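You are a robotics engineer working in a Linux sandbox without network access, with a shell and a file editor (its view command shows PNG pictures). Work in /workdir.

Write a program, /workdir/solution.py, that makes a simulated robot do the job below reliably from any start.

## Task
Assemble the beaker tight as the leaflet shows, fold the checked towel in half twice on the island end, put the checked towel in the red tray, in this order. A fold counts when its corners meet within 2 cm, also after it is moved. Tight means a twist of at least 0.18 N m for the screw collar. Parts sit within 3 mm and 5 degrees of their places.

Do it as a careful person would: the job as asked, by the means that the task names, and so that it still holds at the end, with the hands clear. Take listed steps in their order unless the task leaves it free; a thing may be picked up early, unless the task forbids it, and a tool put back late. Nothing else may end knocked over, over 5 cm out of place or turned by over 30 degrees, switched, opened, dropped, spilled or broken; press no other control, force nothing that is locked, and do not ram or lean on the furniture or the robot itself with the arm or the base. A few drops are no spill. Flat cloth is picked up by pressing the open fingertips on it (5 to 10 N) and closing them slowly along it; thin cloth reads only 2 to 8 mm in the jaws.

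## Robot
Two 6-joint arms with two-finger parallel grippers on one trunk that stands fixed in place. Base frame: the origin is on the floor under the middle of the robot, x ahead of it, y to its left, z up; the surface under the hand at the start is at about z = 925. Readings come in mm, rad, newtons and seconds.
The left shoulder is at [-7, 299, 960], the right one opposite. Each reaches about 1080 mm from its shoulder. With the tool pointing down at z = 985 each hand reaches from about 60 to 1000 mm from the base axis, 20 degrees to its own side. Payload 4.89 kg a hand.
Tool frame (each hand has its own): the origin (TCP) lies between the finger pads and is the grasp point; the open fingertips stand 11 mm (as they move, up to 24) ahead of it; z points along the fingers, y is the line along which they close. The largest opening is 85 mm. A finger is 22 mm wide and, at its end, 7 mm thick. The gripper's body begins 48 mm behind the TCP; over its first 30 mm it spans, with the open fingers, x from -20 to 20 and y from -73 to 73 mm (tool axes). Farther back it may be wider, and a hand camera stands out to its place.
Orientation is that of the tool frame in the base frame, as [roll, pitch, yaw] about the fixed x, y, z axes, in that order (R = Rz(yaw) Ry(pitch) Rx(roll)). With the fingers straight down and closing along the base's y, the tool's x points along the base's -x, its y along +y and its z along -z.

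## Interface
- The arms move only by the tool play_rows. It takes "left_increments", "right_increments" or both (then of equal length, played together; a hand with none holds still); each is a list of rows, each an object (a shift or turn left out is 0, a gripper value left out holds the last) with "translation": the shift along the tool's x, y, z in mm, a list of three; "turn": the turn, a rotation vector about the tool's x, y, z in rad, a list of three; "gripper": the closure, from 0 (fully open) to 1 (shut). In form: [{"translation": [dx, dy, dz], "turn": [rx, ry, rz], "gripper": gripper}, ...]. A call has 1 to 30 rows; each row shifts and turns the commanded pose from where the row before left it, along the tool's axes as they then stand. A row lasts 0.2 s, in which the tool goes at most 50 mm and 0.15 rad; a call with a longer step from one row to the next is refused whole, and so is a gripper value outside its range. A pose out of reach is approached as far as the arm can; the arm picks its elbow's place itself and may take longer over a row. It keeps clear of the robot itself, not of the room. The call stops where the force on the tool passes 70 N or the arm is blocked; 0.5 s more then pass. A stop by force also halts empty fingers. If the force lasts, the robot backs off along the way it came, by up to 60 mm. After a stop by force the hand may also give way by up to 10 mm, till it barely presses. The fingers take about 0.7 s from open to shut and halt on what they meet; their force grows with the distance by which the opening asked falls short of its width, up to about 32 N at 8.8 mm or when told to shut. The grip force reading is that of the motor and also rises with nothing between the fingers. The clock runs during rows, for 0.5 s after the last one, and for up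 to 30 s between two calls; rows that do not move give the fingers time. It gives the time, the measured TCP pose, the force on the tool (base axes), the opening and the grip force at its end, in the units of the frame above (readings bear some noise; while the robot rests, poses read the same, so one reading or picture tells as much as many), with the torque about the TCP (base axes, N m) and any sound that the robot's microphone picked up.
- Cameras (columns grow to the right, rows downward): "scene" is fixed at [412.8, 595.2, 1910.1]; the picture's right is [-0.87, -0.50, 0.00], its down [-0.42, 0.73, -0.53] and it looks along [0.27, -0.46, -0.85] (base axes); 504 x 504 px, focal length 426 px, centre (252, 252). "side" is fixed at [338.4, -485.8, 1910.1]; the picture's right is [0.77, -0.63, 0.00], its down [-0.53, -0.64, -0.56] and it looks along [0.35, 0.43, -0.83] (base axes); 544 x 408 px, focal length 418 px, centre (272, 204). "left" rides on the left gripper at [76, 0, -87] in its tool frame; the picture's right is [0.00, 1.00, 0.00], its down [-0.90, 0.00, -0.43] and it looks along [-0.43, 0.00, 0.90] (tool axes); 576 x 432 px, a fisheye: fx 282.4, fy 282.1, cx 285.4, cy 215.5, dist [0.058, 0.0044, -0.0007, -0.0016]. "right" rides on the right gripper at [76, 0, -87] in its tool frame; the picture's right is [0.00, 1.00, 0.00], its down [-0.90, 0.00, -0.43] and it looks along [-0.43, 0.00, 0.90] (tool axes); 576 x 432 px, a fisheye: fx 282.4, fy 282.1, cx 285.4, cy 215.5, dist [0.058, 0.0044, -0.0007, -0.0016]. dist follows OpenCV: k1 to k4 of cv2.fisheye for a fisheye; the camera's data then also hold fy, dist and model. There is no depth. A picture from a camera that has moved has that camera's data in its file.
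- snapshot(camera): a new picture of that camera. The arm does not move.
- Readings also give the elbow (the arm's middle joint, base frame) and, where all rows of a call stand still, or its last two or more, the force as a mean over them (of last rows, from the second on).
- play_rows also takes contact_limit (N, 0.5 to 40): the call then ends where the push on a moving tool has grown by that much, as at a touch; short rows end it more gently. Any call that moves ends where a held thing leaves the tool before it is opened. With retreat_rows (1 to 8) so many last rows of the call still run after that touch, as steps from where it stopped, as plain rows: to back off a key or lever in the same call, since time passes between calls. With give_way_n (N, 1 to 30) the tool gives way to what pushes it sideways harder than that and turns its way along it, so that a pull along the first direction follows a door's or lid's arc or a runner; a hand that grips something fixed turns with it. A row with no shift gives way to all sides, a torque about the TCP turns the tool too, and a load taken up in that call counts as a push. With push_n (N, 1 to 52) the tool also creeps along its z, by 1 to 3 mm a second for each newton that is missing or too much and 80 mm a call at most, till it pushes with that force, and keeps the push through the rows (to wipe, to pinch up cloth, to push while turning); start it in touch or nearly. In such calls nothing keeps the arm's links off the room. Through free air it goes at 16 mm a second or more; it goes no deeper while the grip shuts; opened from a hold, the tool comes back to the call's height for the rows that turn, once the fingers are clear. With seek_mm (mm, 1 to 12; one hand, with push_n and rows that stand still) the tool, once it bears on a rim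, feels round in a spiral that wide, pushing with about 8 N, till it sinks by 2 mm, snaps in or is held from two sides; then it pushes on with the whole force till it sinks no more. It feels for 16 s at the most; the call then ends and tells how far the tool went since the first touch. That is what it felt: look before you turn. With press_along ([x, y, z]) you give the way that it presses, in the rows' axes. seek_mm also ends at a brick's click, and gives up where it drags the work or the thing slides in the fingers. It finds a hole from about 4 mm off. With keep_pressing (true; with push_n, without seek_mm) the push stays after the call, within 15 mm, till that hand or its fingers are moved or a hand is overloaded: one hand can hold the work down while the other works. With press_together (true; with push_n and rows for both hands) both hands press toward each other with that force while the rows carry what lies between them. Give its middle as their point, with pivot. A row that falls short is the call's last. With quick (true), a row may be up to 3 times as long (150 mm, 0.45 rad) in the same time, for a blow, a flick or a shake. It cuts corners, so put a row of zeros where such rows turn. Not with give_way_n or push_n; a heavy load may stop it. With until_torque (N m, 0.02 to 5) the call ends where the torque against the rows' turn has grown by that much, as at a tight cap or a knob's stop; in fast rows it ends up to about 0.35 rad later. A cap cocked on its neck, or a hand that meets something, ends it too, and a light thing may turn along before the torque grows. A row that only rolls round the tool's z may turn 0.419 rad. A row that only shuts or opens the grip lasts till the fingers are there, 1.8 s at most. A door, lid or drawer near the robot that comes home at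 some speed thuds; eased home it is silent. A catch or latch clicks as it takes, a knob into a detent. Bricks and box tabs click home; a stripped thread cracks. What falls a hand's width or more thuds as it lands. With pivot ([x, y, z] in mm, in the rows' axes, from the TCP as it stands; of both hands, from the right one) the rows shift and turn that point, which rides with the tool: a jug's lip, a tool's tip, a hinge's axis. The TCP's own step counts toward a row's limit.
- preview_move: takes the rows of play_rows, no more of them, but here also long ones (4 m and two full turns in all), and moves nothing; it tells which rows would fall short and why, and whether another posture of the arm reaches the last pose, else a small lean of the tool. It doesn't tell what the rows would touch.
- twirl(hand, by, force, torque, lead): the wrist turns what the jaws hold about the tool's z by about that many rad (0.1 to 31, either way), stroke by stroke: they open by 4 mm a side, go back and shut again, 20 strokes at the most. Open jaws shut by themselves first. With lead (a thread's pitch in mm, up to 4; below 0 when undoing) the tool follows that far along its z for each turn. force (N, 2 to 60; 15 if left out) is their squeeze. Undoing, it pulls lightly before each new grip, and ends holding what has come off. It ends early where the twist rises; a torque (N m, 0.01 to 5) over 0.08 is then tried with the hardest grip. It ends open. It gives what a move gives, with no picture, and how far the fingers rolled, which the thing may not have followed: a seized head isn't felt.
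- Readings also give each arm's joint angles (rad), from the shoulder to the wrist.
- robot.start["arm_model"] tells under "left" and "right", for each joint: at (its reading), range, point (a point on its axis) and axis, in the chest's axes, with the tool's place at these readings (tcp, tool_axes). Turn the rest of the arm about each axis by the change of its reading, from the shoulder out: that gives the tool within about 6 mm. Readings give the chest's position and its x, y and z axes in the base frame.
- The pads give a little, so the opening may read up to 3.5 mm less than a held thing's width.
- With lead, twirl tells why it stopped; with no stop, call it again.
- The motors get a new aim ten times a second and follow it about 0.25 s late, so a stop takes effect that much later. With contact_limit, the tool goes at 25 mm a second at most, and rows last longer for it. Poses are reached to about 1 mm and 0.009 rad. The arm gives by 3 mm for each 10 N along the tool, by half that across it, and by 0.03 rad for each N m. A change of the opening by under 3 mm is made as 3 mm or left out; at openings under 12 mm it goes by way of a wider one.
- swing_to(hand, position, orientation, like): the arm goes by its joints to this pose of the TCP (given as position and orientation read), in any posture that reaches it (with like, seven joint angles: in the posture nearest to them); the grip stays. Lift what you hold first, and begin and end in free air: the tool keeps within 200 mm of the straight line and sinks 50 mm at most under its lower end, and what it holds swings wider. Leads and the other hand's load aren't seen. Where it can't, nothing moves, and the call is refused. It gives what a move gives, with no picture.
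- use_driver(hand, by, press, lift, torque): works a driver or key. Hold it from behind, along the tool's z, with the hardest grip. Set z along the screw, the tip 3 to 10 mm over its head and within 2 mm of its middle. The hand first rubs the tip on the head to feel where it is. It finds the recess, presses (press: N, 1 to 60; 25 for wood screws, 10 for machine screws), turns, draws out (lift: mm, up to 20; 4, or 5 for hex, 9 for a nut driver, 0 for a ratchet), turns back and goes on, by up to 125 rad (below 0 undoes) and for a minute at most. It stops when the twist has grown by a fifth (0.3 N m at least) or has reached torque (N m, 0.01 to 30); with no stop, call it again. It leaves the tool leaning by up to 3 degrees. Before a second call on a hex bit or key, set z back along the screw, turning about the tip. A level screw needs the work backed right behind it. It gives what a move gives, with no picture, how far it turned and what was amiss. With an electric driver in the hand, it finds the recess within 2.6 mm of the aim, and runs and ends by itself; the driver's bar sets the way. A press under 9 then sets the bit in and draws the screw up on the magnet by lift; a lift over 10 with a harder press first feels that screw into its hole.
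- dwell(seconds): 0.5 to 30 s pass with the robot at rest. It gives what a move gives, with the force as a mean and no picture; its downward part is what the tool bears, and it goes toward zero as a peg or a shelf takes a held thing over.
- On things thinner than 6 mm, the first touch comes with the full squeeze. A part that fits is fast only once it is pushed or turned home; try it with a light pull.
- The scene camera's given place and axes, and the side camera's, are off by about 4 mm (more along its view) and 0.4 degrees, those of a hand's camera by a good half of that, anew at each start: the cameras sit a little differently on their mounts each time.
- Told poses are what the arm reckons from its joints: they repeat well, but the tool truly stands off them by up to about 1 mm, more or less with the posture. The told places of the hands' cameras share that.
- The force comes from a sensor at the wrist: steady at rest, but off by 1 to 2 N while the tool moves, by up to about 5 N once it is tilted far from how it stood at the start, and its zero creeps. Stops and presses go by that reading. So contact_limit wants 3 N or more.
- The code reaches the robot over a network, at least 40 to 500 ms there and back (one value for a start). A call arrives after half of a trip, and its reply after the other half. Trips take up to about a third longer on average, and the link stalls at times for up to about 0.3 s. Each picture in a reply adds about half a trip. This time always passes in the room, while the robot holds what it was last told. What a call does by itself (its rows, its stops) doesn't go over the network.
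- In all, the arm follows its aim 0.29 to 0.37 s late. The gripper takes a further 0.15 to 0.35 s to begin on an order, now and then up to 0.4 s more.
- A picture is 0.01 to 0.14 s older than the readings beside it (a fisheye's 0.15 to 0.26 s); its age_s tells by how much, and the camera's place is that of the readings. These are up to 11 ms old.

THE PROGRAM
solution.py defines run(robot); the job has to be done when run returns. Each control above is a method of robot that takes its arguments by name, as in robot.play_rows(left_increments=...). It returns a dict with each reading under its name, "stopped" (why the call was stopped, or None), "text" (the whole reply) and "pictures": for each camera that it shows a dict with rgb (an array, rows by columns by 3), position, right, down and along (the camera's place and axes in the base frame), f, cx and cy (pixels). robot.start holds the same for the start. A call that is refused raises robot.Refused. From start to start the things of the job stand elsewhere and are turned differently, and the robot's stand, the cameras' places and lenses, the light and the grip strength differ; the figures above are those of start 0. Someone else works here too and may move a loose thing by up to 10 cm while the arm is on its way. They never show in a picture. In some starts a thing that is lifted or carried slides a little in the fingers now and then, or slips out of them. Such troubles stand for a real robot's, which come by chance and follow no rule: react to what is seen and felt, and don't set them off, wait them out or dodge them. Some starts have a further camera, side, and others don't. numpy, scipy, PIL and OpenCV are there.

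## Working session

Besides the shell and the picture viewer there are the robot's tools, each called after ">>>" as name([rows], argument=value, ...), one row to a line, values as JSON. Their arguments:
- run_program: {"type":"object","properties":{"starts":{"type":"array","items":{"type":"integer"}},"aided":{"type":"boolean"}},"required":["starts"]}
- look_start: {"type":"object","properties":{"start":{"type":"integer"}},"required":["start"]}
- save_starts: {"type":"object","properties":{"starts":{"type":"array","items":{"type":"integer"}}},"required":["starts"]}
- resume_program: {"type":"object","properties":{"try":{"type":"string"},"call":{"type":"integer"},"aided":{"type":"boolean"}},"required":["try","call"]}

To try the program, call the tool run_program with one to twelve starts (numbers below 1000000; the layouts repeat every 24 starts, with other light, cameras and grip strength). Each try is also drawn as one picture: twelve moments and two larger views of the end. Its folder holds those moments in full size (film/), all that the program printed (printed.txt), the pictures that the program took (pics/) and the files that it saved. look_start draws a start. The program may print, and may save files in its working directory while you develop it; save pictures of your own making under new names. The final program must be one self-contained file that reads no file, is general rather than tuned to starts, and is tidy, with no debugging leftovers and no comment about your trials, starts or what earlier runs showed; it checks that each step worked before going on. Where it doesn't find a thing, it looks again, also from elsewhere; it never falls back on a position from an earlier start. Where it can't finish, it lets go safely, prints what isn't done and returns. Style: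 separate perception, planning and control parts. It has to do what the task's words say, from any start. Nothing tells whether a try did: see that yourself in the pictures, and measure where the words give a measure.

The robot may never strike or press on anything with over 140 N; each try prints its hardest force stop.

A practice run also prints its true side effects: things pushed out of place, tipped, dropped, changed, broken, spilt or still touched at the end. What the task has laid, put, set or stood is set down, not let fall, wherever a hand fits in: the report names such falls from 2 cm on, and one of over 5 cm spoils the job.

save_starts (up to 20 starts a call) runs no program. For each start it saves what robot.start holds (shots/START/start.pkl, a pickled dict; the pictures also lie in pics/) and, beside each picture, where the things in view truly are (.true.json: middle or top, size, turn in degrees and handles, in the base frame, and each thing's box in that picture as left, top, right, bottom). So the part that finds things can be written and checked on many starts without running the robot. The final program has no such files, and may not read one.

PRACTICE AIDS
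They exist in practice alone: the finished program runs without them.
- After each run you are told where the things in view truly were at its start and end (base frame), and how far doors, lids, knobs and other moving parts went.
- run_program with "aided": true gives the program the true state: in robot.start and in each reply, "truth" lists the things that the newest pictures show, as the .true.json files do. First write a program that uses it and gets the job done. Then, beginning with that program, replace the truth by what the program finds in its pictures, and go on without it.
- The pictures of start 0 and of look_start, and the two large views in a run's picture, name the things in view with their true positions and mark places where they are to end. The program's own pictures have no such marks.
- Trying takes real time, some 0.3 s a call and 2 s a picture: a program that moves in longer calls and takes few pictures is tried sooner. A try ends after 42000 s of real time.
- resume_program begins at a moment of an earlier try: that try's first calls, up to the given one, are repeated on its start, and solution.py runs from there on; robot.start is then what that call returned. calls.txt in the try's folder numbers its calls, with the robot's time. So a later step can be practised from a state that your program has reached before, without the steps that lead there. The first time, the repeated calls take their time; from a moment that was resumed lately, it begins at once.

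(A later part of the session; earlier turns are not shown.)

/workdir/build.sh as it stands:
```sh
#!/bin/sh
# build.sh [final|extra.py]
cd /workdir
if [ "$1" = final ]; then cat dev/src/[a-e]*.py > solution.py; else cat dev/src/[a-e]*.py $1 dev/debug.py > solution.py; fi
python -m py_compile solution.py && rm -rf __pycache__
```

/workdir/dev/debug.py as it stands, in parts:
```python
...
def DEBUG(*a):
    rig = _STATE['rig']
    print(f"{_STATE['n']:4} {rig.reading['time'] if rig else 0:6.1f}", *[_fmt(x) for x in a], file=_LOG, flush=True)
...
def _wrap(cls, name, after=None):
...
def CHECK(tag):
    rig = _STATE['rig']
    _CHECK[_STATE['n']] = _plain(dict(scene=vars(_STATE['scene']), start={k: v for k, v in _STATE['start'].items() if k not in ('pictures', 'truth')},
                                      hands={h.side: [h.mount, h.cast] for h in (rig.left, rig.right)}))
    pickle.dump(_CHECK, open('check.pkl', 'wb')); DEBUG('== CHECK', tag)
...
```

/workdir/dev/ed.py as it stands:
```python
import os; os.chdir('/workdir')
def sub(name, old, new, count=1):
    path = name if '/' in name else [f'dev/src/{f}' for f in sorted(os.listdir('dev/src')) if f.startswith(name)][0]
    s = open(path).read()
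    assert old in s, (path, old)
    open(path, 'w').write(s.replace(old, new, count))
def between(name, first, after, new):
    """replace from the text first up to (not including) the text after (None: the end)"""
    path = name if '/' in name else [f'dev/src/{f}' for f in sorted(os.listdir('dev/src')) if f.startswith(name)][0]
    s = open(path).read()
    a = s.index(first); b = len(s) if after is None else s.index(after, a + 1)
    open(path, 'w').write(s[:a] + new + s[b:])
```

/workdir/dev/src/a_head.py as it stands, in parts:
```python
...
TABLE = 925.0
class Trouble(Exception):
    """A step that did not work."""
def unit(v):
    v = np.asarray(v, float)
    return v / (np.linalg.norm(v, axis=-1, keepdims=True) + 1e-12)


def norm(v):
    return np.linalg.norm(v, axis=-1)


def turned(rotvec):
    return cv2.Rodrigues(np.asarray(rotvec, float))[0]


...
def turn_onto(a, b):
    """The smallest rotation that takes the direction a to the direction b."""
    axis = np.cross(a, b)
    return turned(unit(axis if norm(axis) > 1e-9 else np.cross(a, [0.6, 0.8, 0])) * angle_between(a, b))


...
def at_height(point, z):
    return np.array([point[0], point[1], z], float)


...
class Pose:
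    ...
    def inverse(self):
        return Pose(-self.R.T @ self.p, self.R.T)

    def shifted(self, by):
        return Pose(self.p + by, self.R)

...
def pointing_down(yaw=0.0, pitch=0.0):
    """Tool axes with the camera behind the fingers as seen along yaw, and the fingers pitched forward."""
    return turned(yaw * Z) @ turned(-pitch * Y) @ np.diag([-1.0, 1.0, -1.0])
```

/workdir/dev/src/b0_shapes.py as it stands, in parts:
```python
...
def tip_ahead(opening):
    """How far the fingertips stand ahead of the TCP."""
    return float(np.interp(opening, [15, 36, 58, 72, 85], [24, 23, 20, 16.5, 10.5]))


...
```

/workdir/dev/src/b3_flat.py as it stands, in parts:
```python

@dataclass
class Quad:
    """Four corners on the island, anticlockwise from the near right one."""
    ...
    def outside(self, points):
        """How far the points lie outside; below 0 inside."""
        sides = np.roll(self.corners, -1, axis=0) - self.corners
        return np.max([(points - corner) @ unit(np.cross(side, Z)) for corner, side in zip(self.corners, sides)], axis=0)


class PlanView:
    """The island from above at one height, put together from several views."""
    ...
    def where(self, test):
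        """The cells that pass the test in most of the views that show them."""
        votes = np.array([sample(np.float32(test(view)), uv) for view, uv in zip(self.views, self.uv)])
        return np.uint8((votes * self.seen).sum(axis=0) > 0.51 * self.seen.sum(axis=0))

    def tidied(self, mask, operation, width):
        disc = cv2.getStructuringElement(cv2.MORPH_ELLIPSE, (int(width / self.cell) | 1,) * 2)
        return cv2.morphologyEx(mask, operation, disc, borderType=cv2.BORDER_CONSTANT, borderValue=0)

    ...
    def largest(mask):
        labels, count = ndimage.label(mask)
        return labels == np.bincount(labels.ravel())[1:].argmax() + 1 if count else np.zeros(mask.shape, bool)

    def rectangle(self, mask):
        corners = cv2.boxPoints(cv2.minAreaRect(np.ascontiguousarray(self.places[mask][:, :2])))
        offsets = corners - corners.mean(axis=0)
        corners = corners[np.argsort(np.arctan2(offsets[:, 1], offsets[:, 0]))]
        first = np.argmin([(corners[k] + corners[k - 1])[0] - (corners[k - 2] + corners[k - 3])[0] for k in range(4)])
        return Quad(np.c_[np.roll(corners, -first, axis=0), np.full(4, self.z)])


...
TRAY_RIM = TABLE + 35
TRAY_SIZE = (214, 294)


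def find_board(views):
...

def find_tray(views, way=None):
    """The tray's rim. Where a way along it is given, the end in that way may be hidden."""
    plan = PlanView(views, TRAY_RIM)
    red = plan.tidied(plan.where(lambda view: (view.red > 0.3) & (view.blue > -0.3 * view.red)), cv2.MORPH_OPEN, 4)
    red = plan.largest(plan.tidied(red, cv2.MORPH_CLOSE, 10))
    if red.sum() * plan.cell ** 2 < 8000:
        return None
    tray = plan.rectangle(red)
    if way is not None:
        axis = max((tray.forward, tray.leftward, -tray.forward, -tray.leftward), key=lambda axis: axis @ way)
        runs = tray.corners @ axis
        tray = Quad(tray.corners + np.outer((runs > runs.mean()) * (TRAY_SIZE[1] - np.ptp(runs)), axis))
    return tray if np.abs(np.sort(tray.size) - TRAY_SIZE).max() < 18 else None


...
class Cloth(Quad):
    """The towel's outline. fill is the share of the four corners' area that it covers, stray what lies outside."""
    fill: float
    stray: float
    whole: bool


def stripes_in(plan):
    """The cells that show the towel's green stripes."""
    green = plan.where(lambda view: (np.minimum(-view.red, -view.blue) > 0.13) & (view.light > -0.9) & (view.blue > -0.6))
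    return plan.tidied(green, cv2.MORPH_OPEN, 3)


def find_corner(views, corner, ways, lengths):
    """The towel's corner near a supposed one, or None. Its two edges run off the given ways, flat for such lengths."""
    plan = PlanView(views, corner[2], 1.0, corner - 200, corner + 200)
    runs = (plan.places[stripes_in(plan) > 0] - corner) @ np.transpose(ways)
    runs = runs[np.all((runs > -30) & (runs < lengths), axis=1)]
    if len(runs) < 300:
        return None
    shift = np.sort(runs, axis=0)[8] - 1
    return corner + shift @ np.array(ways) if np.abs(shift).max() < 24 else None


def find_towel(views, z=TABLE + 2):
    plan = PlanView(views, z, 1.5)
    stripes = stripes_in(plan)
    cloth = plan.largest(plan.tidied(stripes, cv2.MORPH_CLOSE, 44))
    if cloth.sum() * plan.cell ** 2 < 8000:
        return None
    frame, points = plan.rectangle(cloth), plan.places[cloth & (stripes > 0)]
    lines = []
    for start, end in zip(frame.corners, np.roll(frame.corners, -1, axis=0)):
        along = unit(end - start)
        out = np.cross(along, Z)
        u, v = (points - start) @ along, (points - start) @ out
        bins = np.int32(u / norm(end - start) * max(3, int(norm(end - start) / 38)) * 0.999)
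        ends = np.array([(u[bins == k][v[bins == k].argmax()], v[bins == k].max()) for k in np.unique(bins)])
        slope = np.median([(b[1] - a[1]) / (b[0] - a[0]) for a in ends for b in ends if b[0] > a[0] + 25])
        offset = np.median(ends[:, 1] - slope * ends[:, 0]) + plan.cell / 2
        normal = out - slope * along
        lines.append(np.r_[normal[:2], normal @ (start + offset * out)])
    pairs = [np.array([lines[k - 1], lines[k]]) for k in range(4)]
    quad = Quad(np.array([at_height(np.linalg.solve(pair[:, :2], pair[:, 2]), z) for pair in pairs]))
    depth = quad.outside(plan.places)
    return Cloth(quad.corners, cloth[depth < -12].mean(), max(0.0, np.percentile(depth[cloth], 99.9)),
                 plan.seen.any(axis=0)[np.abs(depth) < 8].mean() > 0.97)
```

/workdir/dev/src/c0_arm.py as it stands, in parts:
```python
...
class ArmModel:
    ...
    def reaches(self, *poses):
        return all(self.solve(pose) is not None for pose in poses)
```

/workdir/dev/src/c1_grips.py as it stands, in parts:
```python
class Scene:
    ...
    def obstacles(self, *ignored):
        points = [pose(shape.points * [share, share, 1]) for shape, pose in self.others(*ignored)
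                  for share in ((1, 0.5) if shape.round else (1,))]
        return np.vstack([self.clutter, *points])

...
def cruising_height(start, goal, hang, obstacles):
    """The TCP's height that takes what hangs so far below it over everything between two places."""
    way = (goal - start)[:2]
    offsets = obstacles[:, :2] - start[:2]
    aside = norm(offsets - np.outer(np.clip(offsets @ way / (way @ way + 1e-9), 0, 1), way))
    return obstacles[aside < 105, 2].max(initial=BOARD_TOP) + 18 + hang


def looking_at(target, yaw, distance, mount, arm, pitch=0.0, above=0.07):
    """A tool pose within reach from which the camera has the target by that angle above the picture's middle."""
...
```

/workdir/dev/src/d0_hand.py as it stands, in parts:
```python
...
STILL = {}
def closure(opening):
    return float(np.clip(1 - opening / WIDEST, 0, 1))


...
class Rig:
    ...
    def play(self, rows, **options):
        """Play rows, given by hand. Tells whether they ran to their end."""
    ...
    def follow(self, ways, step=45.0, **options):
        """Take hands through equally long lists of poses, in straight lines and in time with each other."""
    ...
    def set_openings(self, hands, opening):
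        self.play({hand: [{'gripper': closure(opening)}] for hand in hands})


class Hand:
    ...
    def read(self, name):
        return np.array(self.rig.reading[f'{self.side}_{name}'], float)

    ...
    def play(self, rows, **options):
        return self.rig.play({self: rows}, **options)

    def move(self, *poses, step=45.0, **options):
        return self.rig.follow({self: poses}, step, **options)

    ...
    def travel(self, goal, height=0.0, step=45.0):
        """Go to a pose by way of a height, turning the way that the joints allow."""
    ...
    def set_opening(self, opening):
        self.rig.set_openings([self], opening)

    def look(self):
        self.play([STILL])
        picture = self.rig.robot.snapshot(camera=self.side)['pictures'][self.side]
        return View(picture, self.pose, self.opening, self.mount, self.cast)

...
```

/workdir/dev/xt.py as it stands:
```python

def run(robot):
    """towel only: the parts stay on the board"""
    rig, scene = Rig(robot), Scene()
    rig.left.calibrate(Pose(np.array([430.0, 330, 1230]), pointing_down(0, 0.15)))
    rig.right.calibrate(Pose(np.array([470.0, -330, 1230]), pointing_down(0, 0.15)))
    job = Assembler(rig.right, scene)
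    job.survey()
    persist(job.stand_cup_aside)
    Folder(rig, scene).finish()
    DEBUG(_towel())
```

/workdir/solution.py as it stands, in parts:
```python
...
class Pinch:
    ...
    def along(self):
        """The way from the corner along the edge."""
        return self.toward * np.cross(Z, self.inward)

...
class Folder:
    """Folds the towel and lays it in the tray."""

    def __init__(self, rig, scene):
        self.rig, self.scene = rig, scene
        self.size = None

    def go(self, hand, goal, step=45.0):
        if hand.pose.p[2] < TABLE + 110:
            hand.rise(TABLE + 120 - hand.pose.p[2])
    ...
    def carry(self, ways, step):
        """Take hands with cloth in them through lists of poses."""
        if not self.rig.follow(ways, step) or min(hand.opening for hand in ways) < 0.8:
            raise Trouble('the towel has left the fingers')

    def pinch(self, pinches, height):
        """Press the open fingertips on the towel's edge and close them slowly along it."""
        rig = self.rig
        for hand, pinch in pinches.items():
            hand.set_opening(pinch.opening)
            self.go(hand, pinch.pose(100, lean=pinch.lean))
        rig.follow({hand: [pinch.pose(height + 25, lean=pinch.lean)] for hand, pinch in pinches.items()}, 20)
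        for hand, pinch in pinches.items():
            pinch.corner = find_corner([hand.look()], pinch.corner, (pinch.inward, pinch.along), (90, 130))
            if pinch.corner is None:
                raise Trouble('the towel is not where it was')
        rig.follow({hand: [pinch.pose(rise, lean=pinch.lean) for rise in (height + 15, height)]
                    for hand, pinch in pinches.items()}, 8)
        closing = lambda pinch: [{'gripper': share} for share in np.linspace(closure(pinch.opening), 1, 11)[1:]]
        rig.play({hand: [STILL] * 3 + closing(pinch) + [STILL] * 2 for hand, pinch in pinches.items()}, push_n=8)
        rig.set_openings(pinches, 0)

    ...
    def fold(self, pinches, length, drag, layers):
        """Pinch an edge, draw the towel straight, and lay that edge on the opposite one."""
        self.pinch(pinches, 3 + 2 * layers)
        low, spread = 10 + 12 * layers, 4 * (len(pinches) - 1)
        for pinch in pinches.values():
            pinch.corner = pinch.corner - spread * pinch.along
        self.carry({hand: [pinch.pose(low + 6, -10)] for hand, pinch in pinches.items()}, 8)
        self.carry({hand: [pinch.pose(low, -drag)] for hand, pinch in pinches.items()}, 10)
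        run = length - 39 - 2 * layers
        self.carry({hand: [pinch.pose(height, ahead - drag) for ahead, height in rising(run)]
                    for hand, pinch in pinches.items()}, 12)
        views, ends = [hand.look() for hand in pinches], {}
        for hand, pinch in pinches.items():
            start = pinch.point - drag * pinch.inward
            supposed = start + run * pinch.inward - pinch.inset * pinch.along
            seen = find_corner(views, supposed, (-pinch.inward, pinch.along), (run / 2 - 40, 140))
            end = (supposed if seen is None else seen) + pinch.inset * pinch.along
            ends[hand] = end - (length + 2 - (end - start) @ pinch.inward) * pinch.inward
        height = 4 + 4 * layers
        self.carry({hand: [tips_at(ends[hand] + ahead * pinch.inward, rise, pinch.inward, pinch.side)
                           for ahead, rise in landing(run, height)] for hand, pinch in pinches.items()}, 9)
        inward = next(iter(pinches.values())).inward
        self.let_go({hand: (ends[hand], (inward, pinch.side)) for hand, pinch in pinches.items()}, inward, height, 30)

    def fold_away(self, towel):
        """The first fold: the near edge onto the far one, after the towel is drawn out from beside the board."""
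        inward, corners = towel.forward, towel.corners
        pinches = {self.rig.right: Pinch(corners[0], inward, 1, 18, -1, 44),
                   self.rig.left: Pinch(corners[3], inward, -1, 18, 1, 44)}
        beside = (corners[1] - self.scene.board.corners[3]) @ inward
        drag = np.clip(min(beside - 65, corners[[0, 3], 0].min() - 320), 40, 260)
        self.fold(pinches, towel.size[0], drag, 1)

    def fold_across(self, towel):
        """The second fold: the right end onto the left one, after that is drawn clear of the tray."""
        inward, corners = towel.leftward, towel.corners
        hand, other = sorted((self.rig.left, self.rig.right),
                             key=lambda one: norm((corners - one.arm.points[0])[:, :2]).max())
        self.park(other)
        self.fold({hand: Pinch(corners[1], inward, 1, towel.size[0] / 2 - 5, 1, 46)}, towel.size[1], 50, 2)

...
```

```bash
cd /workdir && cat > dev/src/c2_folds.py <<'E'


def tips_at(point, height, inward, side, lean=0.0):
    """The tool pose with the shut fingertips at a height over a point, closing along inward.

    The camera is on the left (side 1) or the right (side -1) as seen along inward; a lean lowers the outer finger.
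    """
    left = np.cross(Z, inward)
    R = turned(-lean * left) @ np.c_[side * left, np.cross(-Z, side * left), -Z]
    return Pose(at_height(point, TABLE + height) - tip_ahead(0) * R[:, 2], R)


def tips_of(tool):
    return at_height(tool(tip_ahead(0) * Z), TABLE)


def within_reach(tool, arm):
    """The pose itself or, where it is too far off, with the hand leaning back about the fingertips."""
    tips, across = Pose(tool(tip_ahead(0) * Z)), unit(np.cross(tool.p - arm.points[0], Z))
    for lean in np.arange(0, 0.8, 0.12):
        leaning = tips @ Pose(np.zeros(3), turned(lean * across)) @ tips.inverse() @ tool
        if arm.reaches(leaning):
            return leaning
    raise Trouble('a place for the towel is out of reach')


@dataclass
class Pinch:
    """Where a hand takes the towel: by an edge, so far along it from a corner, with the outer finger just outside.

    across and along are the ways of the two edges from that corner. A slant turns the fingers from across to along.
    """
    corner: np.ndarray
    across: np.ndarray
    along: np.ndarray
    inset: float
    side: int
    opening: float
    slant: float = 0.0

    @property
    def inward(self):
        return np.cos(self.slant) * self.across + np.sin(self.slant) * self.along

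    @property
    def draw(self):
        """How far from the edge the fingers meet; they draw the towel out by as much."""
        return self.opening / 2 - 3

    @property
    def point(self):
        return self.corner + self.inset * self.along + self.draw * self.inward

    def pose(self, height, ahead=0.0, lean=0.0):
        return tips_at(self.point + ahead * self.inward, height, self.inward, self.side, lean)


def rising(length):
    """The first half of a fold's arc as (way, height) pairs, for so long a run of cloth from the fingers."""
    return length * np.array([(0.04, 0.19), (0.22, 0.36), (0.5, 0.444)])


def landing(length, height):
    """The second half of the arc, the way counted from its end."""
    return [(-0.225 * length, 0.265 * length), (-15, height + 18), (0, height)]


class Transfer:
    """The way of the twice folded towel into the tray. It hangs by its four corners and is laid as it was lifted."""

    LIFTING = [(0, 0.19), (0.3, 0.62), (0.7, 1.0), (0.85, 1.35)]
    LAYING = [(1, 1.35), (1, 1.12), (0.845, 0.96), (0.44, 0.65), (0.1, 0.28), (0, 0.075)]

    def __init__(self, pinch):
        corner = pinch.corner - pinch.draw * pinch.inward
        diagonal = TOWEL_SIZE[1] / 2 * pinch.across + TOWEL_SIZE[0] / 2 * pinch.along
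        self.pinch, self.trail = pinch, corner + diagonal - pinch.point
        self.middle = corner + diagonal / 2 - 5 * (pinch.along - pinch.across)

    def poses(self, shares):
        """Tool poses for pairs of a way toward the opposite corner and a height, as shares of the hanging length."""
        pinch = self.pinch
        return [tips_at(pinch.point + way * self.trail, height * norm(self.trail), pinch.inward, pinch.side)
                for way, height in shares]

    def onto(self, tray):
        """The motion that takes the towel from where it lies to where it is to lie."""
        turn = turn_onto(self.pinch.across, long_axis(tray))
        return Pose(at_height(tray.centre, 0), turn) @ Pose(-at_height(self.middle, 0))
E
python - <<'E'
exec(open('/workdir/dev/ed.py').read())
sub('b3', "TRAY_SIZE = (214, 294)\n", "TRAY_SIZE = (214, 294)\nTOWEL_SIZE = np.array([297.0, 417.0])\n")
between('b3', "def find_tray(views, way=None):", "@dataclass\nclass Cloth", '''def long_axis(tray):
    """The way along the tray that leads away from the robot."""
    axis = tray.forward if tray.size[0] > tray.size[1] else tray.leftward
    return axis * np.sign(axis[0])


def find_tray(views, way=None):
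    """The tray's rim. Where a way along it is given, the end in that way may be hidden."""
    plan = PlanView(views, TRAY_RIM)
    red = plan.tidied(plan.where(lambda view: (view.red > 0.3) & (view.blue > -0.3 * view.red)), cv2.MORPH_OPEN, 4)
    red = plan.largest(plan.tidied(red, cv2.MORPH_CLOSE, 10))
    if red.sum() * plan.cell ** 2 < 8000:
        return None
    tray = plan.rectangle(red)
    if way is not None:
        axis = max((tray.forward, tray.leftward, -tray.forward, -tray.leftward), key=lambda axis: axis @ way)
        runs = tray.corners @ axis
        tray = Quad(tray.corners + np.outer((runs > runs.mean()) * (TRAY_SIZE[1] - np.ptp(runs)), axis))
    return tray if np.abs(np.sort(tray.size) - TRAY_SIZE).max() < 18 else None


''')
sub('b3', "    whole: bool\n", '''    whole: bool

    @property
    def folds(self):
        """How often it is folded in half: 0, 1 or 2; None where it lies otherwise."""
        if self.fill > 0.92 and self.stray < 16:
            for folds, size in enumerate((self.size, self.size * [2, 1], np.sort(self.size) * 2)):
                if np.abs(size - TOWEL_SIZE).max() < 24:
                    return folds
        return None
''')
between('b3', "    runs = runs[np.all((runs > -30)", "def find_towel", '''    runs = runs[np.all((runs > -30) & (runs < lengths), axis=1)]
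    flat = [np.sort(runs[runs[:, 1 - k] > 30, k]) for k in (0, 1)]
    if min(map(len, flat)) < 200:
        return None
    shift = np.array([side[8] - 1 for side in flat])
    return corner + shift @ np.array(ways) if np.abs(shift).max() < 20 else None


''')
E
cat > dev/src/d2_towel.py <<'E'


class Folder:
    """Folds the towel and lays it in the tray."""

    LEAN = 0.055

    def __init__(self, rig, scene):
        self.rig, self.scene = rig, scene
        self.around = np.array([720.0, 50, TABLE])

    def finish(self):
        """Look at the towel and do the step that it calls for, till it lies folded in the tray."""
        steps = {0: self.fold_away, 1: self.fold_across, 2: self.lay_in_tray}
        for _ in range(9):
            towel = self.survey()
            if towel.folds == 2 and self.scene.tray.outside(towel.corners).max() < 0:
                return
            if towel.folds is None:
                raise Trouble('the towel lies crumpled')
            try:
                steps[towel.folds](towel)
            except Trouble:
                self.put_back()
        raise Trouble('the towel does not get folded and into the tray')

    def go(self, hand, goal, step=45.0):
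        if hand.pose.p[2] < TABLE + 110:
            hand.rise(TABLE + 120 - hand.pose.p[2])
        hand.travel(goal, max(TABLE + 120, cruising_height(hand.pose.p, goal.p, 30, self.scene.obstacles())), step)

    def park(self, hand):
        self.go(hand, Pose(at_height(hand.arm.points[0] + 340 * X, 1230), pointing_down()))

    def look_at(self, target):
        """Look down on a place with the nearer hand, once the other one is out of its way."""
        hand, other = sorted((self.rig.left, self.rig.right), key=lambda one: norm(one.arm.points[0] - target))
        goal = looking_at(at_height(target, TABLE), 0, 400, hand.mount, hand.arm, 0.2, 0.36)
        if abs(other.pose.p[1] - goal.p[1]) < 300 or (other.pose.p - goal.p)[1] * other.arm.points[0][1] < 0:
            self.park(other)
        self.go(hand, goal)
        return hand.look()

    def survey(self):
        """Look from above, from elsewhere if need be, and give the towel's outline; the tray is noted too."""
        for shift in (0 * X, -120 * X, 100 * X, 200 * Y, -200 * Y):
            middle = np.clip(self.around + shift, [450, -250, 0], [820, 300, TABLE])
            views = [self.look_at(middle + aside * Y) for aside in (-170, 170)]
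            self.scene.tray = find_tray(views) or self.scene.tray
            towel = find_towel(views)
            if towel:
                self.around = towel.centre
                if towel.whole and self.scene.tray:
                    return towel
        raise Trouble('the towel or the tray is not to be seen')

    def carry(self, ways, step):
        """Take hands with cloth in them through lists of poses."""
        if not self.rig.follow(ways, step) or min(hand.opening for hand in ways) < 0.8:
            raise Trouble('the towel has left the fingers')

    def pinch(self, pinches, height, force=8):
        """Press the open fingertips on the towel's edge and close them slowly along it."""
        rig = self.rig
        for hand, pinch in pinches.items():
            hand.set_opening(pinch.opening)
            self.go(hand, pinch.pose(100, lean=self.LEAN))
        rig.follow({hand: [pinch.pose(height + 25, lean=self.LEAN)] for hand, pinch in pinches.items()}, 20)
        for hand, pinch in pinches.items():
            seen = find_corner([hand.look()], pinch.corner, (pinch.across, pinch.along), (100, 130))
            if seen is None:
                raise Trouble('the towel is not where it was')
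            pinch.corner = seen if pinch.slant else seen + (pinch.corner - seen) @ pinch.along * pinch.along
        rig.follow({hand: [pinch.pose(rise - tip_ahead(0) + tip_ahead(pinch.opening), lean=self.LEAN)
                           for rise in (height + 15, height)] for hand, pinch in pinches.items()}, 8)
        rig.play({hand: [STILL] * 4 for hand in pinches}, push_n=force)
        for _ in range(3):
            count = int(max(hand.opening for hand in pinches) / 6) + 4
            if rig.play({hand: [{'gripper': share} for share in np.linspace(closure(hand.opening), 1, count)[1:]]
                         + [STILL] * 2 for hand in pinches}, push_n=force):
                break
        rig.set_openings(pinches, 0)

    def let_go(self, strokes, opening):
        """Open the fingers, stroke the end of the cloth out with them, and press it flat."""
        rig = self.rig
        rig.set_openings(strokes, opening)
        rig.follow({hand: [hand.pose.shifted(stroke)] for hand, stroke in strokes.items()}, 8)
        rig.play({hand: [STILL] * 7 for hand in strokes}, push_n=7)
        rig.follow({hand: [hand.pose.shifted(100 * Z)] for hand in strokes}, 15)

    def put_back(self):
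        """Lower what the fingers still hold, and open them."""
        for hand in (self.rig.left, self.rig.right):
            if 0.8 < hand.opening < 20:
                hand.move(hand.pose.shifted((TABLE + 40 - hand.pose.p[2]) * Z), step=10, contact_limit=5)
            hand.set_opening(50)
            hand.rise(60)

    def fold(self, pinches, length, drag, layers):
        """Pinch an edge, draw the towel straight, and lay that edge on the opposite one."""
        self.pinch(pinches, 4 + 2 * layers)
        low, spread = 10 + 12 * layers, 4 * (len(pinches) - 1)
        for pinch in pinches.values():
            pinch.corner = pinch.corner - spread * pinch.along
        self.carry({hand: [pinch.pose(low + 6, -10)] for hand, pinch in pinches.items()}, 8)
        self.carry({hand: [pinch.pose(low, -drag)] for hand, pinch in pinches.items()}, 10)
        self.around = self.around + (length / 4 - drag - 20) * next(iter(pinches.values())).inward
        run = length - 39 - 2 * layers
        self.carry({hand: [pinch.pose(height, ahead - drag) for ahead, height in rising(run)]
                    for hand, pinch in pinches.items()}, 12)
        views, ends = [hand.look() for hand in pinches], {}
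        for hand, pinch in pinches.items():
            start = pinch.point - drag * pinch.inward
            supposed = start + run * pinch.inward - pinch.inset * pinch.along
            seen = find_corner(views, supposed, (-pinch.inward, pinch.along), (run / 2 - 40, 140))
            end = (supposed if seen is None else seen) + pinch.inset * pinch.along
            ends[hand] = end - (length + 2 - (end - start) @ pinch.inward) * pinch.inward
        self.carry({hand: [tips_at(ends[hand] + ahead * pinch.inward, height, pinch.inward, pinch.side)
                           for ahead, height in landing(run, 4 + 4 * layers)] for hand, pinch in pinches.items()}, 9)
        self.let_go({hand: 52 * pinch.inward - 1.5 * spread * pinch.along for hand, pinch in pinches.items()}, 30)

    def fold_away(self, towel):
        """The first fold: the near edge onto the far one, after the towel is drawn out from beside the board."""
        inward, corners = towel.forward, towel.corners
        pinches = {self.rig.right: Pinch(corners[0], inward, towel.leftward, 18, -1, 44),
                   self.rig.left: Pinch(corners[3], inward, -towel.leftward, 18, 1, 44)}
        beside = (corners[1] - self.scene.board.corners[3]) @ inward
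        drag = np.clip(min(beside - 40, corners[[0, 3], 0].min() - 295), 40, 280)
        self.fold(pinches, towel.size[0], drag, 1)

    def fold_across(self, towel):
        """The second fold: the right end onto the left one, after that is drawn clear of the tray."""
        corners = towel.corners
        hand, other = sorted((self.rig.left, self.rig.right),
                             key=lambda one: norm((corners - one.arm.points[0])[:, :2]).max())
        self.park(other)
        pinch = Pinch(corners[1], towel.leftward, -towel.forward, towel.size[0] / 2 - 5, 1, 46)
        self.fold({hand: pinch}, towel.size[1], 50, 2)

    def lay_in_tray(self, towel):
        """Take the folded towel by its four corners and lay it lengthwise in the tray."""
        hand, scene = self.rig.left, self.scene
        self.park(self.rig.right)
        pinch = Pinch(towel.corners[2], -towel.leftward, -towel.forward, 0, -1, 80, np.pi / 4)
        self.pinch({hand: pinch}, 10, 10)
        transfer = Transfer(pinch)
        lifting = transfer.poses(transfer.LIFTING)
        self.carry({hand: lifting[:1]}, 8)
        self.carry({hand: lifting[1:]}, 12)
        for _ in range(2):
            poses = [within_reach(transfer.onto(scene.tray) @ pose, hand.arm) for pose in transfer.poses(transfer.LAYING)]
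            hand.travel(poses[0], poses[0].p[2], 15)
            scene.tray = find_tray([hand.look()], long_axis(scene.tray)) or scene.tray
        self.around = scene.tray.centre
        self.carry({hand: poses[1:]}, 8)
        self.let_go({hand: -58 * transfer.onto(scene.tray).R @ pinch.inward}, 36)
E
cat > dev/debug_towel.py <<'E'
def _towel():
    t = _T.get('checked towel')
    if not t: return ''
    C = np.array(t['own_corners']); d = lambda a, b: round(float(norm(C[a] - C[b])))
    return f"true {C[3].round().astype(int).tolist()} {(C[:3] - C[3]).round().astype(int).tolist()} d03 {d(0,3)} d12 {d(1,2)} max {max(d(a, b) for a in range(4) for b in range(4))} top {t['top_z']}"
_wrap(Folder, 'survey', lambda s, r, *a, **k: (DEBUG('survey folds', r.folds, r), DEBUG('   ', _towel()), CHECK('towel')))
_wrap(Folder, 'pinch', lambda s, r, p, *a, **k: DEBUG('pinch', *[x for h in p for x in (h, h.opening, h.pose(24 * Z) - TABLE * Z)]))
_wrap(Folder, 'carry', lambda s, r, p, *a, **k: DEBUG('  carry', *[x for h in p for x in (h.opening, h.pose(24 * Z) - TABLE * Z)]))
for _n in ('fold_away', 'fold_across', 'lay_in_tray'): _wrap(Folder, _n, lambda *a, **k: None)
_find_corner = find_corner
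def find_corner(views, corner, *a):
    r = _find_corner(views, corner, *a)
    t = _T.get('checked towel'); near = ''
    if t and r is not None:
        C = np.array(t['own_corners']); near = (r - C[np.argmin(norm(C - r) + 3 * C[:, 2])])
    DEBUG('  corner', corner[:2], '->', None if r is None else r[:2], 'err', near); return r
_find_tray = find_tray
def find_tray(*a):
    r = _find_tray(*a); t = _T.get('red tray')
    DEBUG('  tray', r and r.size, 'err', r and t and (r.centre - t['centre'])[:2]); return r
E
./build.sh dev/xt.py && cat > dev/tw.sh <<'E'
#!/bin/sh
# tw.sh NNN : towel summary of a run
for d in /workdir/runs/$1_start*; do echo "== $(basename $d)"; grep "survey folds\|    true\|TROUBLE\|!!\|CRASH\|Trouble:" $d/log.txt | sed 's/\[\[[0-9].*\]\] size/size/' | cut -c1-150 | tail -n +${2:-3}; done
E
chmod +x dev/tw.sh
```

```text
(no output)
```

>>> run_program(starts=[2,3,5,9,11,13], aided=true)

```text
start 2: the program ran to its end; ended at 339 s after 164 calls; force stops 0; side effects: none; picture: runs/038_start2/film.png
truly, at the start (base frame, mm): beaker cup middle [589.0, -241.0, 990.0], turned 102.0 degrees; handle ring middle [820.0, -273.0, 958.0], turned 19.0 degrees; spout middle [700.0, -142.0, 957.0], turned 27.0 degrees; screw collar middle [556.0, -337.0, 944.0], turned 118.0 degrees; spout cover middle [672.0, -257.0, 959.0], turned 10.0 degrees; checked towel middle [676.0, 121.0, 926.0], its own corners [[536.0, 332.0, 926.0], [517.0, -79.0, 926.0], [817.0, -92.0, 926.0], [833.0, 319.0, 926.0]], 100% lying open; island end top [640.0, -12.0, 925.0], turned -90.0 degrees; tray top [672.0, 436.0, 929.0], turned -93.0 degrees; drying board middle [695.0, -224.0, 957.0], turned -85.0 degrees
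truly, at the end (base frame, mm): beaker cup middle [427.0, -386.0, 978.0], turned 99.0 degrees; handle ring middle [820.0, -273.0, 958.0], turned 19.0 degrees; spout middle [700.0, -142.0, 957.0], turned 27.0 degrees; screw collar middle [556.0, -337.0, 944.0], turned 118.0 degrees; spout cover middle [672.0, -257.0, 959.0], turned 10.0 degrees; checked towel middle [675.0, 423.0, 936.0], its own corners [[598.0, 491.0, 930.0], [578.0, 498.0, 930.0], [581.0, 498.0, 932.0], [608.0, 477.0, 930.0]], 26% lying open; island end top [640.0, -12.0, 925.0], turned -90.0 degrees; tray top [672.0, 436.0, 929.0], turned -93.0 degrees; red tray middle [672.0, 436.0, 942.0], turned -93.0 degrees; orange t-shirt middle [661.0, -489.0, 955.0], its own corners (two of the hem, then the upper outer ends) [[629.0, -500.0, 934.0], [655.0, -507.0, 926.0], [719.0, -575.0, 926.0], [634.0, -389.0, 927.0]], the middle of its top edge [705.0, -472.0, 927.0], 21% lying open; beaker leaflet middle [982.0, 345.0, 1058.0], turned -88.0 degrees
truly, parts that move: island top drawer slides from 0 (shut) to 428 (open) mm: 0 at the start, 0 to 0 on the way, 0 at the end; island second drawer slides from 0 (shut) to 428 (open) mm: 0 at the start, 0 to 0 on the way, 0 at the end
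<run_path>.Trouble: the towel lies crumpled

start 3: the program ran to its end; ended at 297 s after 142 calls; force stops 0; side effects: none; picture: runs/038_start3/film.png
truly, at the start (base frame, mm): beaker cup middle [692.0, -198.0, 990.0], turned -141.0 degrees; handle ring middle [934.0, -303.0, 958.0], turned -25.0 degrees; spout middle [805.0, -150.0, 957.0], turned 168.0 degrees; screw collar middle [685.0, -284.0, 948.0], turned -92.0 degrees; spout cover middle [763.0, -283.0, 959.0], turned 178.0 degrees; checked towel middle [821.0, 110.0, 926.0], its own corners [[670.0, 313.0, 926.0], [673.0, -98.0, 926.0], [973.0, -95.0, 926.0], [967.0, 316.0, 926.0]], 100% lying open; island end top [740.0, -13.0, 925.0], turned -90.0 degrees; tray top [805.0, 442.0, 929.0], turned -91.0 degrees
truly, at the end (base frame, mm): beaker cup middle [524.0, -348.0, 978.0], turned -140.0 degrees; handle ring middle [934.0, -303.0, 958.0], turned -25.0 degrees; spout middle [805.0, -150.0, 957.0], turned 168.0 degrees; screw collar middle [685.0, -284.0, 948.0], turned -92.0 degrees; spout cover middle [763.0, -283.0, 959.0], turned 178.0 degrees; checked towel middle [797.0, 446.0, 933.0], its own corners [[701.0, 504.0, 930.0], [699.0, 508.0, 930.0], [699.0, 510.0, 938.0], [705.0, 493.0, 930.0]], 26% lying open; island end top [740.0, -13.0, 925.0], turned -90.0 degrees; tray top [805.0, 442.0, 929.0], turned -91.0 degrees; red tray middle [805.0, 442.0, 942.0], turned -91.0 degrees; beaker leaflet middle [1120.0, 338.0, 1058.0], turned -90.0 degrees
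truly, parts that move: island top drawer slides from 0 (shut) to 428 (open) mm: 0 at the start, 0 to 0 on the way, 0 at the end; island second drawer slides from 0 (shut) to 428 (open) mm: 0 at the start, 0 to 0 on the way, 0 at the end
<run_path>.Trouble: the towel lies crumpled

start 5: the program ran to its end; ended at 332 s after 158 calls; force stops 0; side effects: none; picture: runs/038_start5/film.png
truly, at the start (base frame, mm): beaker cup middle [600.0, -352.0, 990.0], turned 93.0 degrees; handle ring middle [904.0, -478.0, 958.0], turned -176.0 degrees; spout middle [759.0, -401.0, 957.0], turned -135.0 degrees; screw collar middle [612.0, -454.0, 948.0], turned 146.0 degrees; spout cover middle [733.0, -537.0, 959.0], turned 4.0 degrees; checked towel middle [779.0, -86.0, 926.0], its own corners [[618.0, 110.0, 926.0], [641.0, -301.0, 926.0], [940.0, -284.0, 926.0], [916.0, 127.0, 926.0]], 100% lying open; island end top [690.0, -212.0, 925.0], turned -90.0 degrees; tray top [720.0, 247.0, 929.0], turned -91.0 degrees
truly, at the end (base frame, mm): beaker cup middle [486.0, -549.0, 978.0], turned 88.0 degrees; handle ring middle [904.0, -478.0, 958.0], turned -176.0 degrees; spout middle [759.0, -401.0, 957.0], turned -135.0 degrees; screw collar middle [612.0, -454.0, 948.0], turned 146.0 degrees; spout cover middle [733.0, -537.0, 959.0], turned 4.0 degrees; checked towel middle [721.0, 236.0, 933.0], its own corners [[631.0, 302.0, 933.0], [625.0, 299.0, 933.0], [624.0, 305.0, 937.0], [632.0, 301.0, 931.0]], 27% lying open; island end top [690.0, -212.0, 925.0], turned -90.0 degrees; tray top [720.0, 247.0, 929.0], turned -91.0 degrees; red tray middle [720.0, 247.0, 942.0], turned -91.0 degrees
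truly, parts that move: island top drawer slides from 0 (shut) to 428 (open) mm: 0 at the start, 0 to 0 on the way, 0 at the end; island second drawer slides from 0 (shut) to 428 (open) mm: 0 at the start, 0 to 0 on the way, 0 at the end
<run_path>.Trouble: the towel lies crumpled

start 9: the program ran to its end; ended at 310 s after 146 calls; force stops 0; side effects: none; picture: runs/038_start9/film.png
truly, at the start (base frame, mm): beaker cup middle [603.0, -184.0, 990.0], turned 162.0 degrees; handle ring middle [796.0, -356.0, 949.0], turned 12.0 degrees; spout middle [603.0, -383.0, 957.0], turned -59.0 degrees; screw collar middle [596.0, -299.0, 948.0], turned -18.0 degrees; spout cover middle [807.0, -214.0, 959.0], turned -42.0 degrees; checked towel middle [696.0, 77.0, 926.0], its own corners [[550.0, 284.0, 926.0], [543.0, -128.0, 926.0], [843.0, -132.0, 926.0], [847.0, 279.0, 926.0]], 100% lying open; island end top [640.0, -62.0, 925.0], turned -90.0 degrees; tray top [675.0, 408.0, 929.0], turned -96.0 degrees
truly, at the end (base frame, mm): beaker cup middle [413.0, -395.0, 978.0], turned 165.0 degrees; handle ring middle [796.0, -356.0, 949.0], turned 12.0 degrees; spout middle [603.0, -383.0, 957.0], turned -59.0 degrees; screw collar middle [596.0, -299.0, 948.0], turned -18.0 degrees; spout cover middle [807.0, -214.0, 959.0], turned -42.0 degrees; checked towel middle [687.0, 301.0, 946.0], its own corners [[569.0, 261.0, 929.0], [649.0, 270.0, 939.0], [588.0, 443.0, 930.0], [576.0, 264.0, 926.0]], 32% lying open; island end top [640.0, -62.0, 925.0], turned -90.0 degrees; tray top [675.0, 408.0, 929.0], turned -96.0 degrees; red tray middle [675.0, 408.0, 942.0], turned -96.0 degrees; orange t-shirt middle [661.0, -539.0, 955.0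], its own corners (two of the hem, then the upper outer ends) [[629.0, -550.0, 934.0], [655.0, -557.0, 926.0], [719.0, -625.0, 926.0], [634.0, -439.0, 927.0]], the middle of its top edge [705.0, -522.0, 927.0], 21% lying open; beaker leaflet middle [960.0, 278.0, 1058.0], turned -88.0 degrees; drying board middle [679.0, -277.0, 957.0], turned -91.0 degrees
truly, parts that move: island top drawer slides from 0 (shut) to 428 (open) mm: 0 at the start, 0 to 0 on the way, 0 at the end; island second drawer slides from 0 (shut) to 428 (open) mm: 0 at the start, 0 to 0 on the way, 0 at the end
<run_path>.Trouble: the towel lies crumpled

start 11: the program ran to its end; ended at 411 s after 207 calls; force stops 0; side effects: none; picture: runs/038_start11/film.png
truly, at the start (base frame, mm): beaker cup middle [709.0, -280.0, 990.0], turned -162.0 degrees; handle ring middle [875.0, -290.0, 964.0], turned 109.0 degrees; spout middle [801.0, -417.0, 957.0], turned -172.0 degrees; screw collar middle [609.0, -366.0, 948.0], turned -18.0 degrees; spout cover middle [612.0, -276.0, 959.0], turned -163.0 degrees; checked towel middle [716.0, 29.0, 926.0], its own corners [[569.0, 235.0, 926.0], [564.0, -176.0, 926.0], [863.0, -180.0, 926.0], [867.0, 232.0, 926.0]], 99% lying open; island end top [690.0, -113.0, 925.0], turned -90.0 degrees; tray top [682.0, 350.0, 929.0], turned -86.0 degrees
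truly, at the end (base frame, mm): beaker cup middle [475.0, -460.0, 978.0], turned -163.0 degrees; handle ring middle [900.0, -275.0, 941.0], turned 112.0 degrees; spout middle [801.0, -417.0, 957.0], turned -172.0 degrees; screw collar middle [609.0, -366.0, 948.0], turned -18.0 degrees; spout cover middle [612.0, -276.0, 959.0], turned -163.0 degrees; checked towel middle [687.0, 338.0, 934.0], its own corners [[592.0, 390.0, 930.0], [578.0, 394.0, 930.0], [584.0, 397.0, 932.0], [613.0, 376.0, 930.0]], 27% lying open; island end top [690.0, -113.0, 925.0], turned -90.0 degrees; tray top [683.0, 353.0, 929.0], turned -86.0 degrees; red tray middle [683.0, 353.0, 942.0], turned -86.0 degrees; orange t-shirt middle [711.0, -589.0, 955.0], its own corners (two of the hem, then the upper outer ends) [[679.0, -600.0, 934.0], [705.0, -607.0, 926.0], [769.0, -675.0, 926.0], [684.0, -489.0, 927.0]], the middle of its top edge [755.0, -572.0, 927.0], 21% lying open
<run_path>.Trouble: the towel lies crumpled

start 13: the program ran to its end; ended at 268 s after 139 calls; force stops 0; side effects: none; picture: runs/038_start13/film.png
truly, at the start (base frame, mm): beaker cup middle [678.0, -209.0, 990.0], turned -101.0 degrees; handle ring middle [876.0, -207.0, 958.0], turned 98.0 degrees; spout middle [810.0, -350.0, 957.0], turned -159.0 degrees; screw collar middle [615.0, -290.0, 948.0], turned 25.0 degrees; spout cover middle [728.0, -300.0, 959.0], turned 170.0 degrees; checked towel middle [750.0, 63.0, 926.0], its own corners [[601.0, 267.0, 926.0], [600.0, -144.0, 926.0], [900.0, -144.0, 926.0], [898.0, 267.0, 926.0]], 100% lying open; island end top [690.0, -62.0, 925.0], turned -90.0 degrees; tray top [690.0, 390.0, 929.0], turned -86.0 degrees
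truly, at the end (base frame, mm): beaker cup middle [480.0, -374.0, 978.0], turned -102.0 degrees; handle ring middle [876.0, -207.0, 958.0], turned 98.0 degrees; spout middle [810.0, -350.0, 957.0], turned -159.0 degrees; screw collar middle [615.0, -290.0, 948.0], turned 25.0 degrees; spout cover middle [728.0, -300.0, 959.0], turned 170.0 degrees; checked towel middle [675.0, 370.0, 946.0], its own corners [[595.0, 455.0, 930.0], [589.0, 449.0, 930.0], [690.0, 225.0, 933.0], [593.0, 451.0, 930.0]], 27% lying open; island end top [690.0, -62.0, 925.0], turned -90.0 degrees; tray top [690.0, 390.0, 929.0], turned -86.0 degrees; red tray middle [690.0, 390.0, 942.0], turned -86.0 degrees; orange t-shirt middle [711.0, -539.0, 955.0], its own corners (two of the hem, then the upper outer ends) [[679.0, -550.0, 934.0], [705.0, -557.0, 926.0], [769.0, -625.0, 926.0], [684.0, -439.0, 927.0]], the middle of its top edge [755.0, -522.0, 927.0], 21% lying open
truly, parts that move: island top drawer slides from 0 (shut) to 428 (open) mm: 0 at the start, 0 to 0 on the way, 0 at the end; island second drawer slides from 0 (shut) to 428 (open) mm: 0 at the start, 0 to 0 on the way, 0 at the end
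<run_path>.Trouble: the towel lies crumpled
```

```bash
cd /workdir; dev/tw.sh 038; for s in 2 9 11 13; do echo == $s; grep "pinch\|carry\|corner\|tray" runs/038_start$s/log.txt | tail -11 | cut -c1-130; done
```

```text
== 038_start11
  40   71.8 TROUBLE in stand_cup_aside the cup has left the fingers
  86  145.4 survey folds 0 size [294.1 402.2] fill 1.00 stray 0 whole True
  86  145.4     true [867, 232, 926] [[-298, 3, 0], [-303, -408, 0], [-4, -412, 0]] d03 298 d12 299 max 509 top 939.0
 100  172.3   !! stopped in row 4 (left hand): the held thing left the tool; the commanded pose is now the 
 100  173.9 TROUBLE in carry the towel has left the fingers
 119  202.1 survey folds 0 size [285.8 407.9] fill 0.99 stray 0 whole True
 119  202.1     true [865, 215, 926] [[-295, 10, 0], [-323, -392, 1], [-32, -418, 0]] d03 295 d12 292 max 508 top 935.0
 150  270.8 survey folds 1 size [144.1 417.3] fill 0.99 stray 0 whole True
 150  270.8     true [654, 229, 926] [[0, -2, 2], [-28, -413, 5], [-32, -415, 0]] d03 3 d12 7 max 416 top 931.0
 177  335.2 survey folds 2 size [141.7 205.5] fill 0.97 stray 0 whole True
 177  335.2     true [649, 161, 926] [[1, -2, 1], [0, 5, 2], [-1, -19, 6]] d03 2 d12 24 max 24 top 948.0
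 207  410.9 survey folds None size [182.9 143.9] fill 1.00 stray 0 whole True
 207  410.9     true [613, 376, 930] [[-21, 14, 0], [-35, 18, 0], [-29, 21, 2]] d03 25 d12 7 max 39 top 948.0
 207  410.9 CRASH
<run_path>.Trouble: the towel lies crumpled
== 038_start13
  82  147.0 survey folds 1 size [147.9 418.3] fill 0.99 stray 0 whole True
  82  147.0     true [658, 265, 926] [[-3, -1, 4], [-8, -409, 12], [-5, -413, 0]] d03 5 d12 13 max 413 top 938.0
 109  203.1 survey folds 2 size [149.6 201.9] fill 0.97 stray 0 whole True
 109  203.1     true [643, 199, 926] [[-2, -1, 3], [3, 4, 6], [-25, -76, 41]] d03 4 d12 92 max 92 top 967.0
 139  268.1 survey folds None size [203.1 129.3] fill 0.97 stray 25 whole True
 139  268.1     true [593, 451, 930] [[2, 4, 0], [-4, -2, 0], [97, -226, 3]] d03 4 d12 246 max 249 top 984.0
 139  268.1 CRASH
<run_path>.Trouble: the towel lies crumpled
== 038_start2
  76  135.9     true [833, 319, 926] [[-297, 13, 0], [-316, -398, 0], [-16, -411, 0]] d03 297 d12 300 max 509 top 939.0
 107  205.8 survey folds 1 size [147.  410.7] fill 1.00 stray 0 whole True
 107  205.8     true [591, 330, 926] [[1, 2, 2], [-12, -414, 6], [-14, -417, 0]] d03 3 d12 7 max 419 top 932.0
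 134  266.3 survey folds 2 size [150.4 207.3] fill 0.97 stray 0 whole True
 134  266.3     true [588, 262, 926] [[1, 3, 2], [4, 13, 2], [1, 10, 8]] d03 4 d12 7 max 14 top 945.0
 164  338.2 survey folds None size [180.5 143.1] fill 1.00 stray 0 whole True
 164  338.2     true [608, 477, 930] [[-10, 14, 0], [-30, 21, 0], [-27, 21, 2]] d03 17 d12 4 max 37 top 951.0
 164  338.2 CRASH
<run_path>.Trouble: the towel lies crumpled
== 038_start3
  84  160.2 survey folds 1 size [148.6 418.3] fill 1.00 stray 0 whole True
  84  160.2     true [664, 314, 926] [[1, 1, 2], [11, -414, 7], [10, -417, 0]] d03 2 d12 8 max 418 top 933.0
 111  223.8 survey folds 2 size [144.1 207.2] fill 0.99 stray 0 whole True
 111  223.8     true [663, 246, 926] [[2, 2, 2], [1, 2, 3], [-1, -1, 6]] d03 3 d12 5 max 6 top 943.0
 142  296.3 survey folds None size [182.8 148.5] fill 1.00 stray 0 whole True
 142  296.3     true [705, 493, 930] [[-4, 11, 0], [-6, 15, 0], [-6, 17, 8]] d03 12 d12 8 max 20 top 946.0
 142  296.3 CRASH
<run_path>.Trouble: the towel lies crumpled
== 038_start5
  71  129.4     true [916, 127, 926] [[-298, -17, 0], [-275, -428, 0], [24, -411, 0]] d03 298 d12 299 max 509 top 939.0
 102  201.4 survey folds 1 size [148.4 417.6] fill 1.00 stray 0 whole True
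 102  201.4     true [611, 109, 926] [[1, 0, 2], [27, -415, 4], [29, -417, 0]] d03 2 d12 5 max 418 top 932.0
 128  262.2 survey folds 2 size [152.2 210.3] fill 0.97 stray 0 whole True
 128  262.2     true [616, 44, 926] [[0, 0, 2], [1, 4, 3], [2, 1, 5]] d03 2 d12 4 max 5 top 941.0
 158  331.4 survey folds None size [181.6 145.2] fill 1.00 stray 0 whole True
 158  331.4     true [632, 301, 931] [[-1, 1, 2], [-7, -2, 2], [-8, 4, 6]] d03 2 d12 7 max 11 top 944.0
 158  331.4 CRASH
<run_path>.Trouble: the towel lies crumpled
== 038_start9
  89  172.3 survey folds 1 size [147.2 416.7] fill 0.99 stray 0 whole True
  89  172.3     true [576, 284, 926] [[-3, 1, 2], [-6, -407, 11], [-5, -416, 0]] d03 4 d12 14 max 417 top 937.0
 116  239.2 survey folds 2 size [148.8 209.7] fill 0.99 stray 0 whole True
 116  239.2     true [573, 218, 926] [[-3, 1, 1], [1, 2, 3], [0, 2, 7]] d03 3 d12 4 max 7 top 941.0
 146  310.1 survey folds None size [242.4 169.5] fill 0.85 stray 45 whole True
 146  310.1     true [576, 264, 926] [[-7, -3, 3], [73, 6, 13], [12, 179, 4]] d03 8 d12 184 max 184 top 988.0
 146  310.1 CRASH
<run_path>.Trouble: the towel lies crumpled
== 2
 134  266.3   tray [300.1 211.6] err [-1.8 -0.8]
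 134  266.3 survey folds 2 [[433, 74], [583, 64], [593, 274], [442, 278]] size [150.4 207.3] fill 0.97 stray 0 whole True
 140  279.3   corner [592.8 273.9] -> [595.6 275.3] err [ 3.6  0.3 -1. ]
 144  291.8 pinch left 4.00 [568.5 250.2   3. ]
 145  293.6   carry 4.00 [567.  250.1  30.1]
 146  299.4   carry 4.00 [480.3 122.2 246.9]
 149  306.9   tray [294.  211.2] err [ 2.4 -0.7]
 152  309.8   tray [294.  211.2] err [ 2.3 -0.5]
 154  320.3   carry 4.00 [618.1 455.3  13.7]
 164  338.2   tray [289.6 210.9] err [0.5 0.3]
 164  338.2 survey folds None [[596, 359], [775, 351], [790, 493], [609, 502]] size [180.5 143.1] fill 1.00 stray 0 whole True
== 9
 116  239.2   tray [298.  212.7] err [-5.3 -3.2]
 116  239.2 survey folds 2 [[421, 16], [572, 10], [574, 222], [428, 224]] size [148.8 209.7] fill 0.99 stray 0 whole True
 122  252.4   corner [573.6 221.6] -> [578.7 221. ] err [5.7 3.  1. ]
 126  262.9 pinch left 12.00 [552.  195.1   2.7]
 127  264.9   carry 11.60 [551.8 196.9  30. ]
 128  270.8   carry 11.60 [465.5  65.2 247.3]
 131  278.5   tray [294.  211.1] err [ 3.2 -2.5]
 134  281.5   tray [294.  210.7] err [ 2.9 -3.4]
 136  292.1   carry 11.20 [624.8 429.   14.4]
 146  310.1   tray [289.9 211.1] err [-0.5 -0.9]
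 146  310.1 survey folds None [[600, 374], [652, 135], [816, 326], [617, 460]] size [242.4 169.5] fill 0.85 stray 45 whole True
== 11
 177  335.2   tray [291.7 209.8] err [-7.4 -4.2]
 177  335.2 survey folds 2 [[482, -31], [629, -45], [637, 161], [501, 172]] size [141.7 205.5] fill 0.97 stray 0 whole True
 183  347.5   corner [637.4 161.5] -> [654.1 163.2] err [5.1 2.2 1. ]
 187  364.9 pinch left 6.40 [625.4 138.1   2.6]
 188  366.9   carry 6.00 [625.7 139.8  28.9]
 189  372.7   carry 6.00 [532.2  13.8 246.4]
 192  379.9   tray [294.  209.6] err [ 1.9 -3.2]
 195  382.8   tray [294.  209.9] err [ 2.3 -3.5]
 197  393.3   carry 6.00 [627.9 362.6  14.1]
 207  410.9   tray [287.9 210.2] err [-3.3 -2.4]
 207  410.9 survey folds None [[618, 258], [804, 271], [789, 416], [610, 400]] size [182.9 143.9] fill 1.00 stray 0 whole True
== 13
 109  203.1   tray [292.3 211. ] err [-5.3 -2.8]
 109  203.1 survey folds 2 [[497, 0], [646, -7], [643, 211], [495, 186]] size [149.6 201.9] fill 0.97 stray 0 whole True
 115  214.7   corner [643.3 210.9] -> [644.5 211.1] err [ 1.5 12.1  1. ]
 119  224.4 pinch left 4.00 [620.2 183.6   3.8]
 120  226.1   carry 3.50 [619.3 183.4  30.8]
 121  231.7   carry 3.50 [546.8  45.4 246.9]
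 124  238.9   tray [294.  210.6] err [ 3.  -0.9]
 127  241.4   tray [294.  210.8] err [ 3. -1.]
 129  251.6   carry 3.50 [635.1 401.2  15. ]
 139  268.1   tray [289.3 209.8] err [-1.  -1.5]
 139  268.1 survey folds None [[577, 393], [716, 238], [819, 365], [645, 459]] size [203.1 129.3] fill 0.97 stray 25 whole True
```

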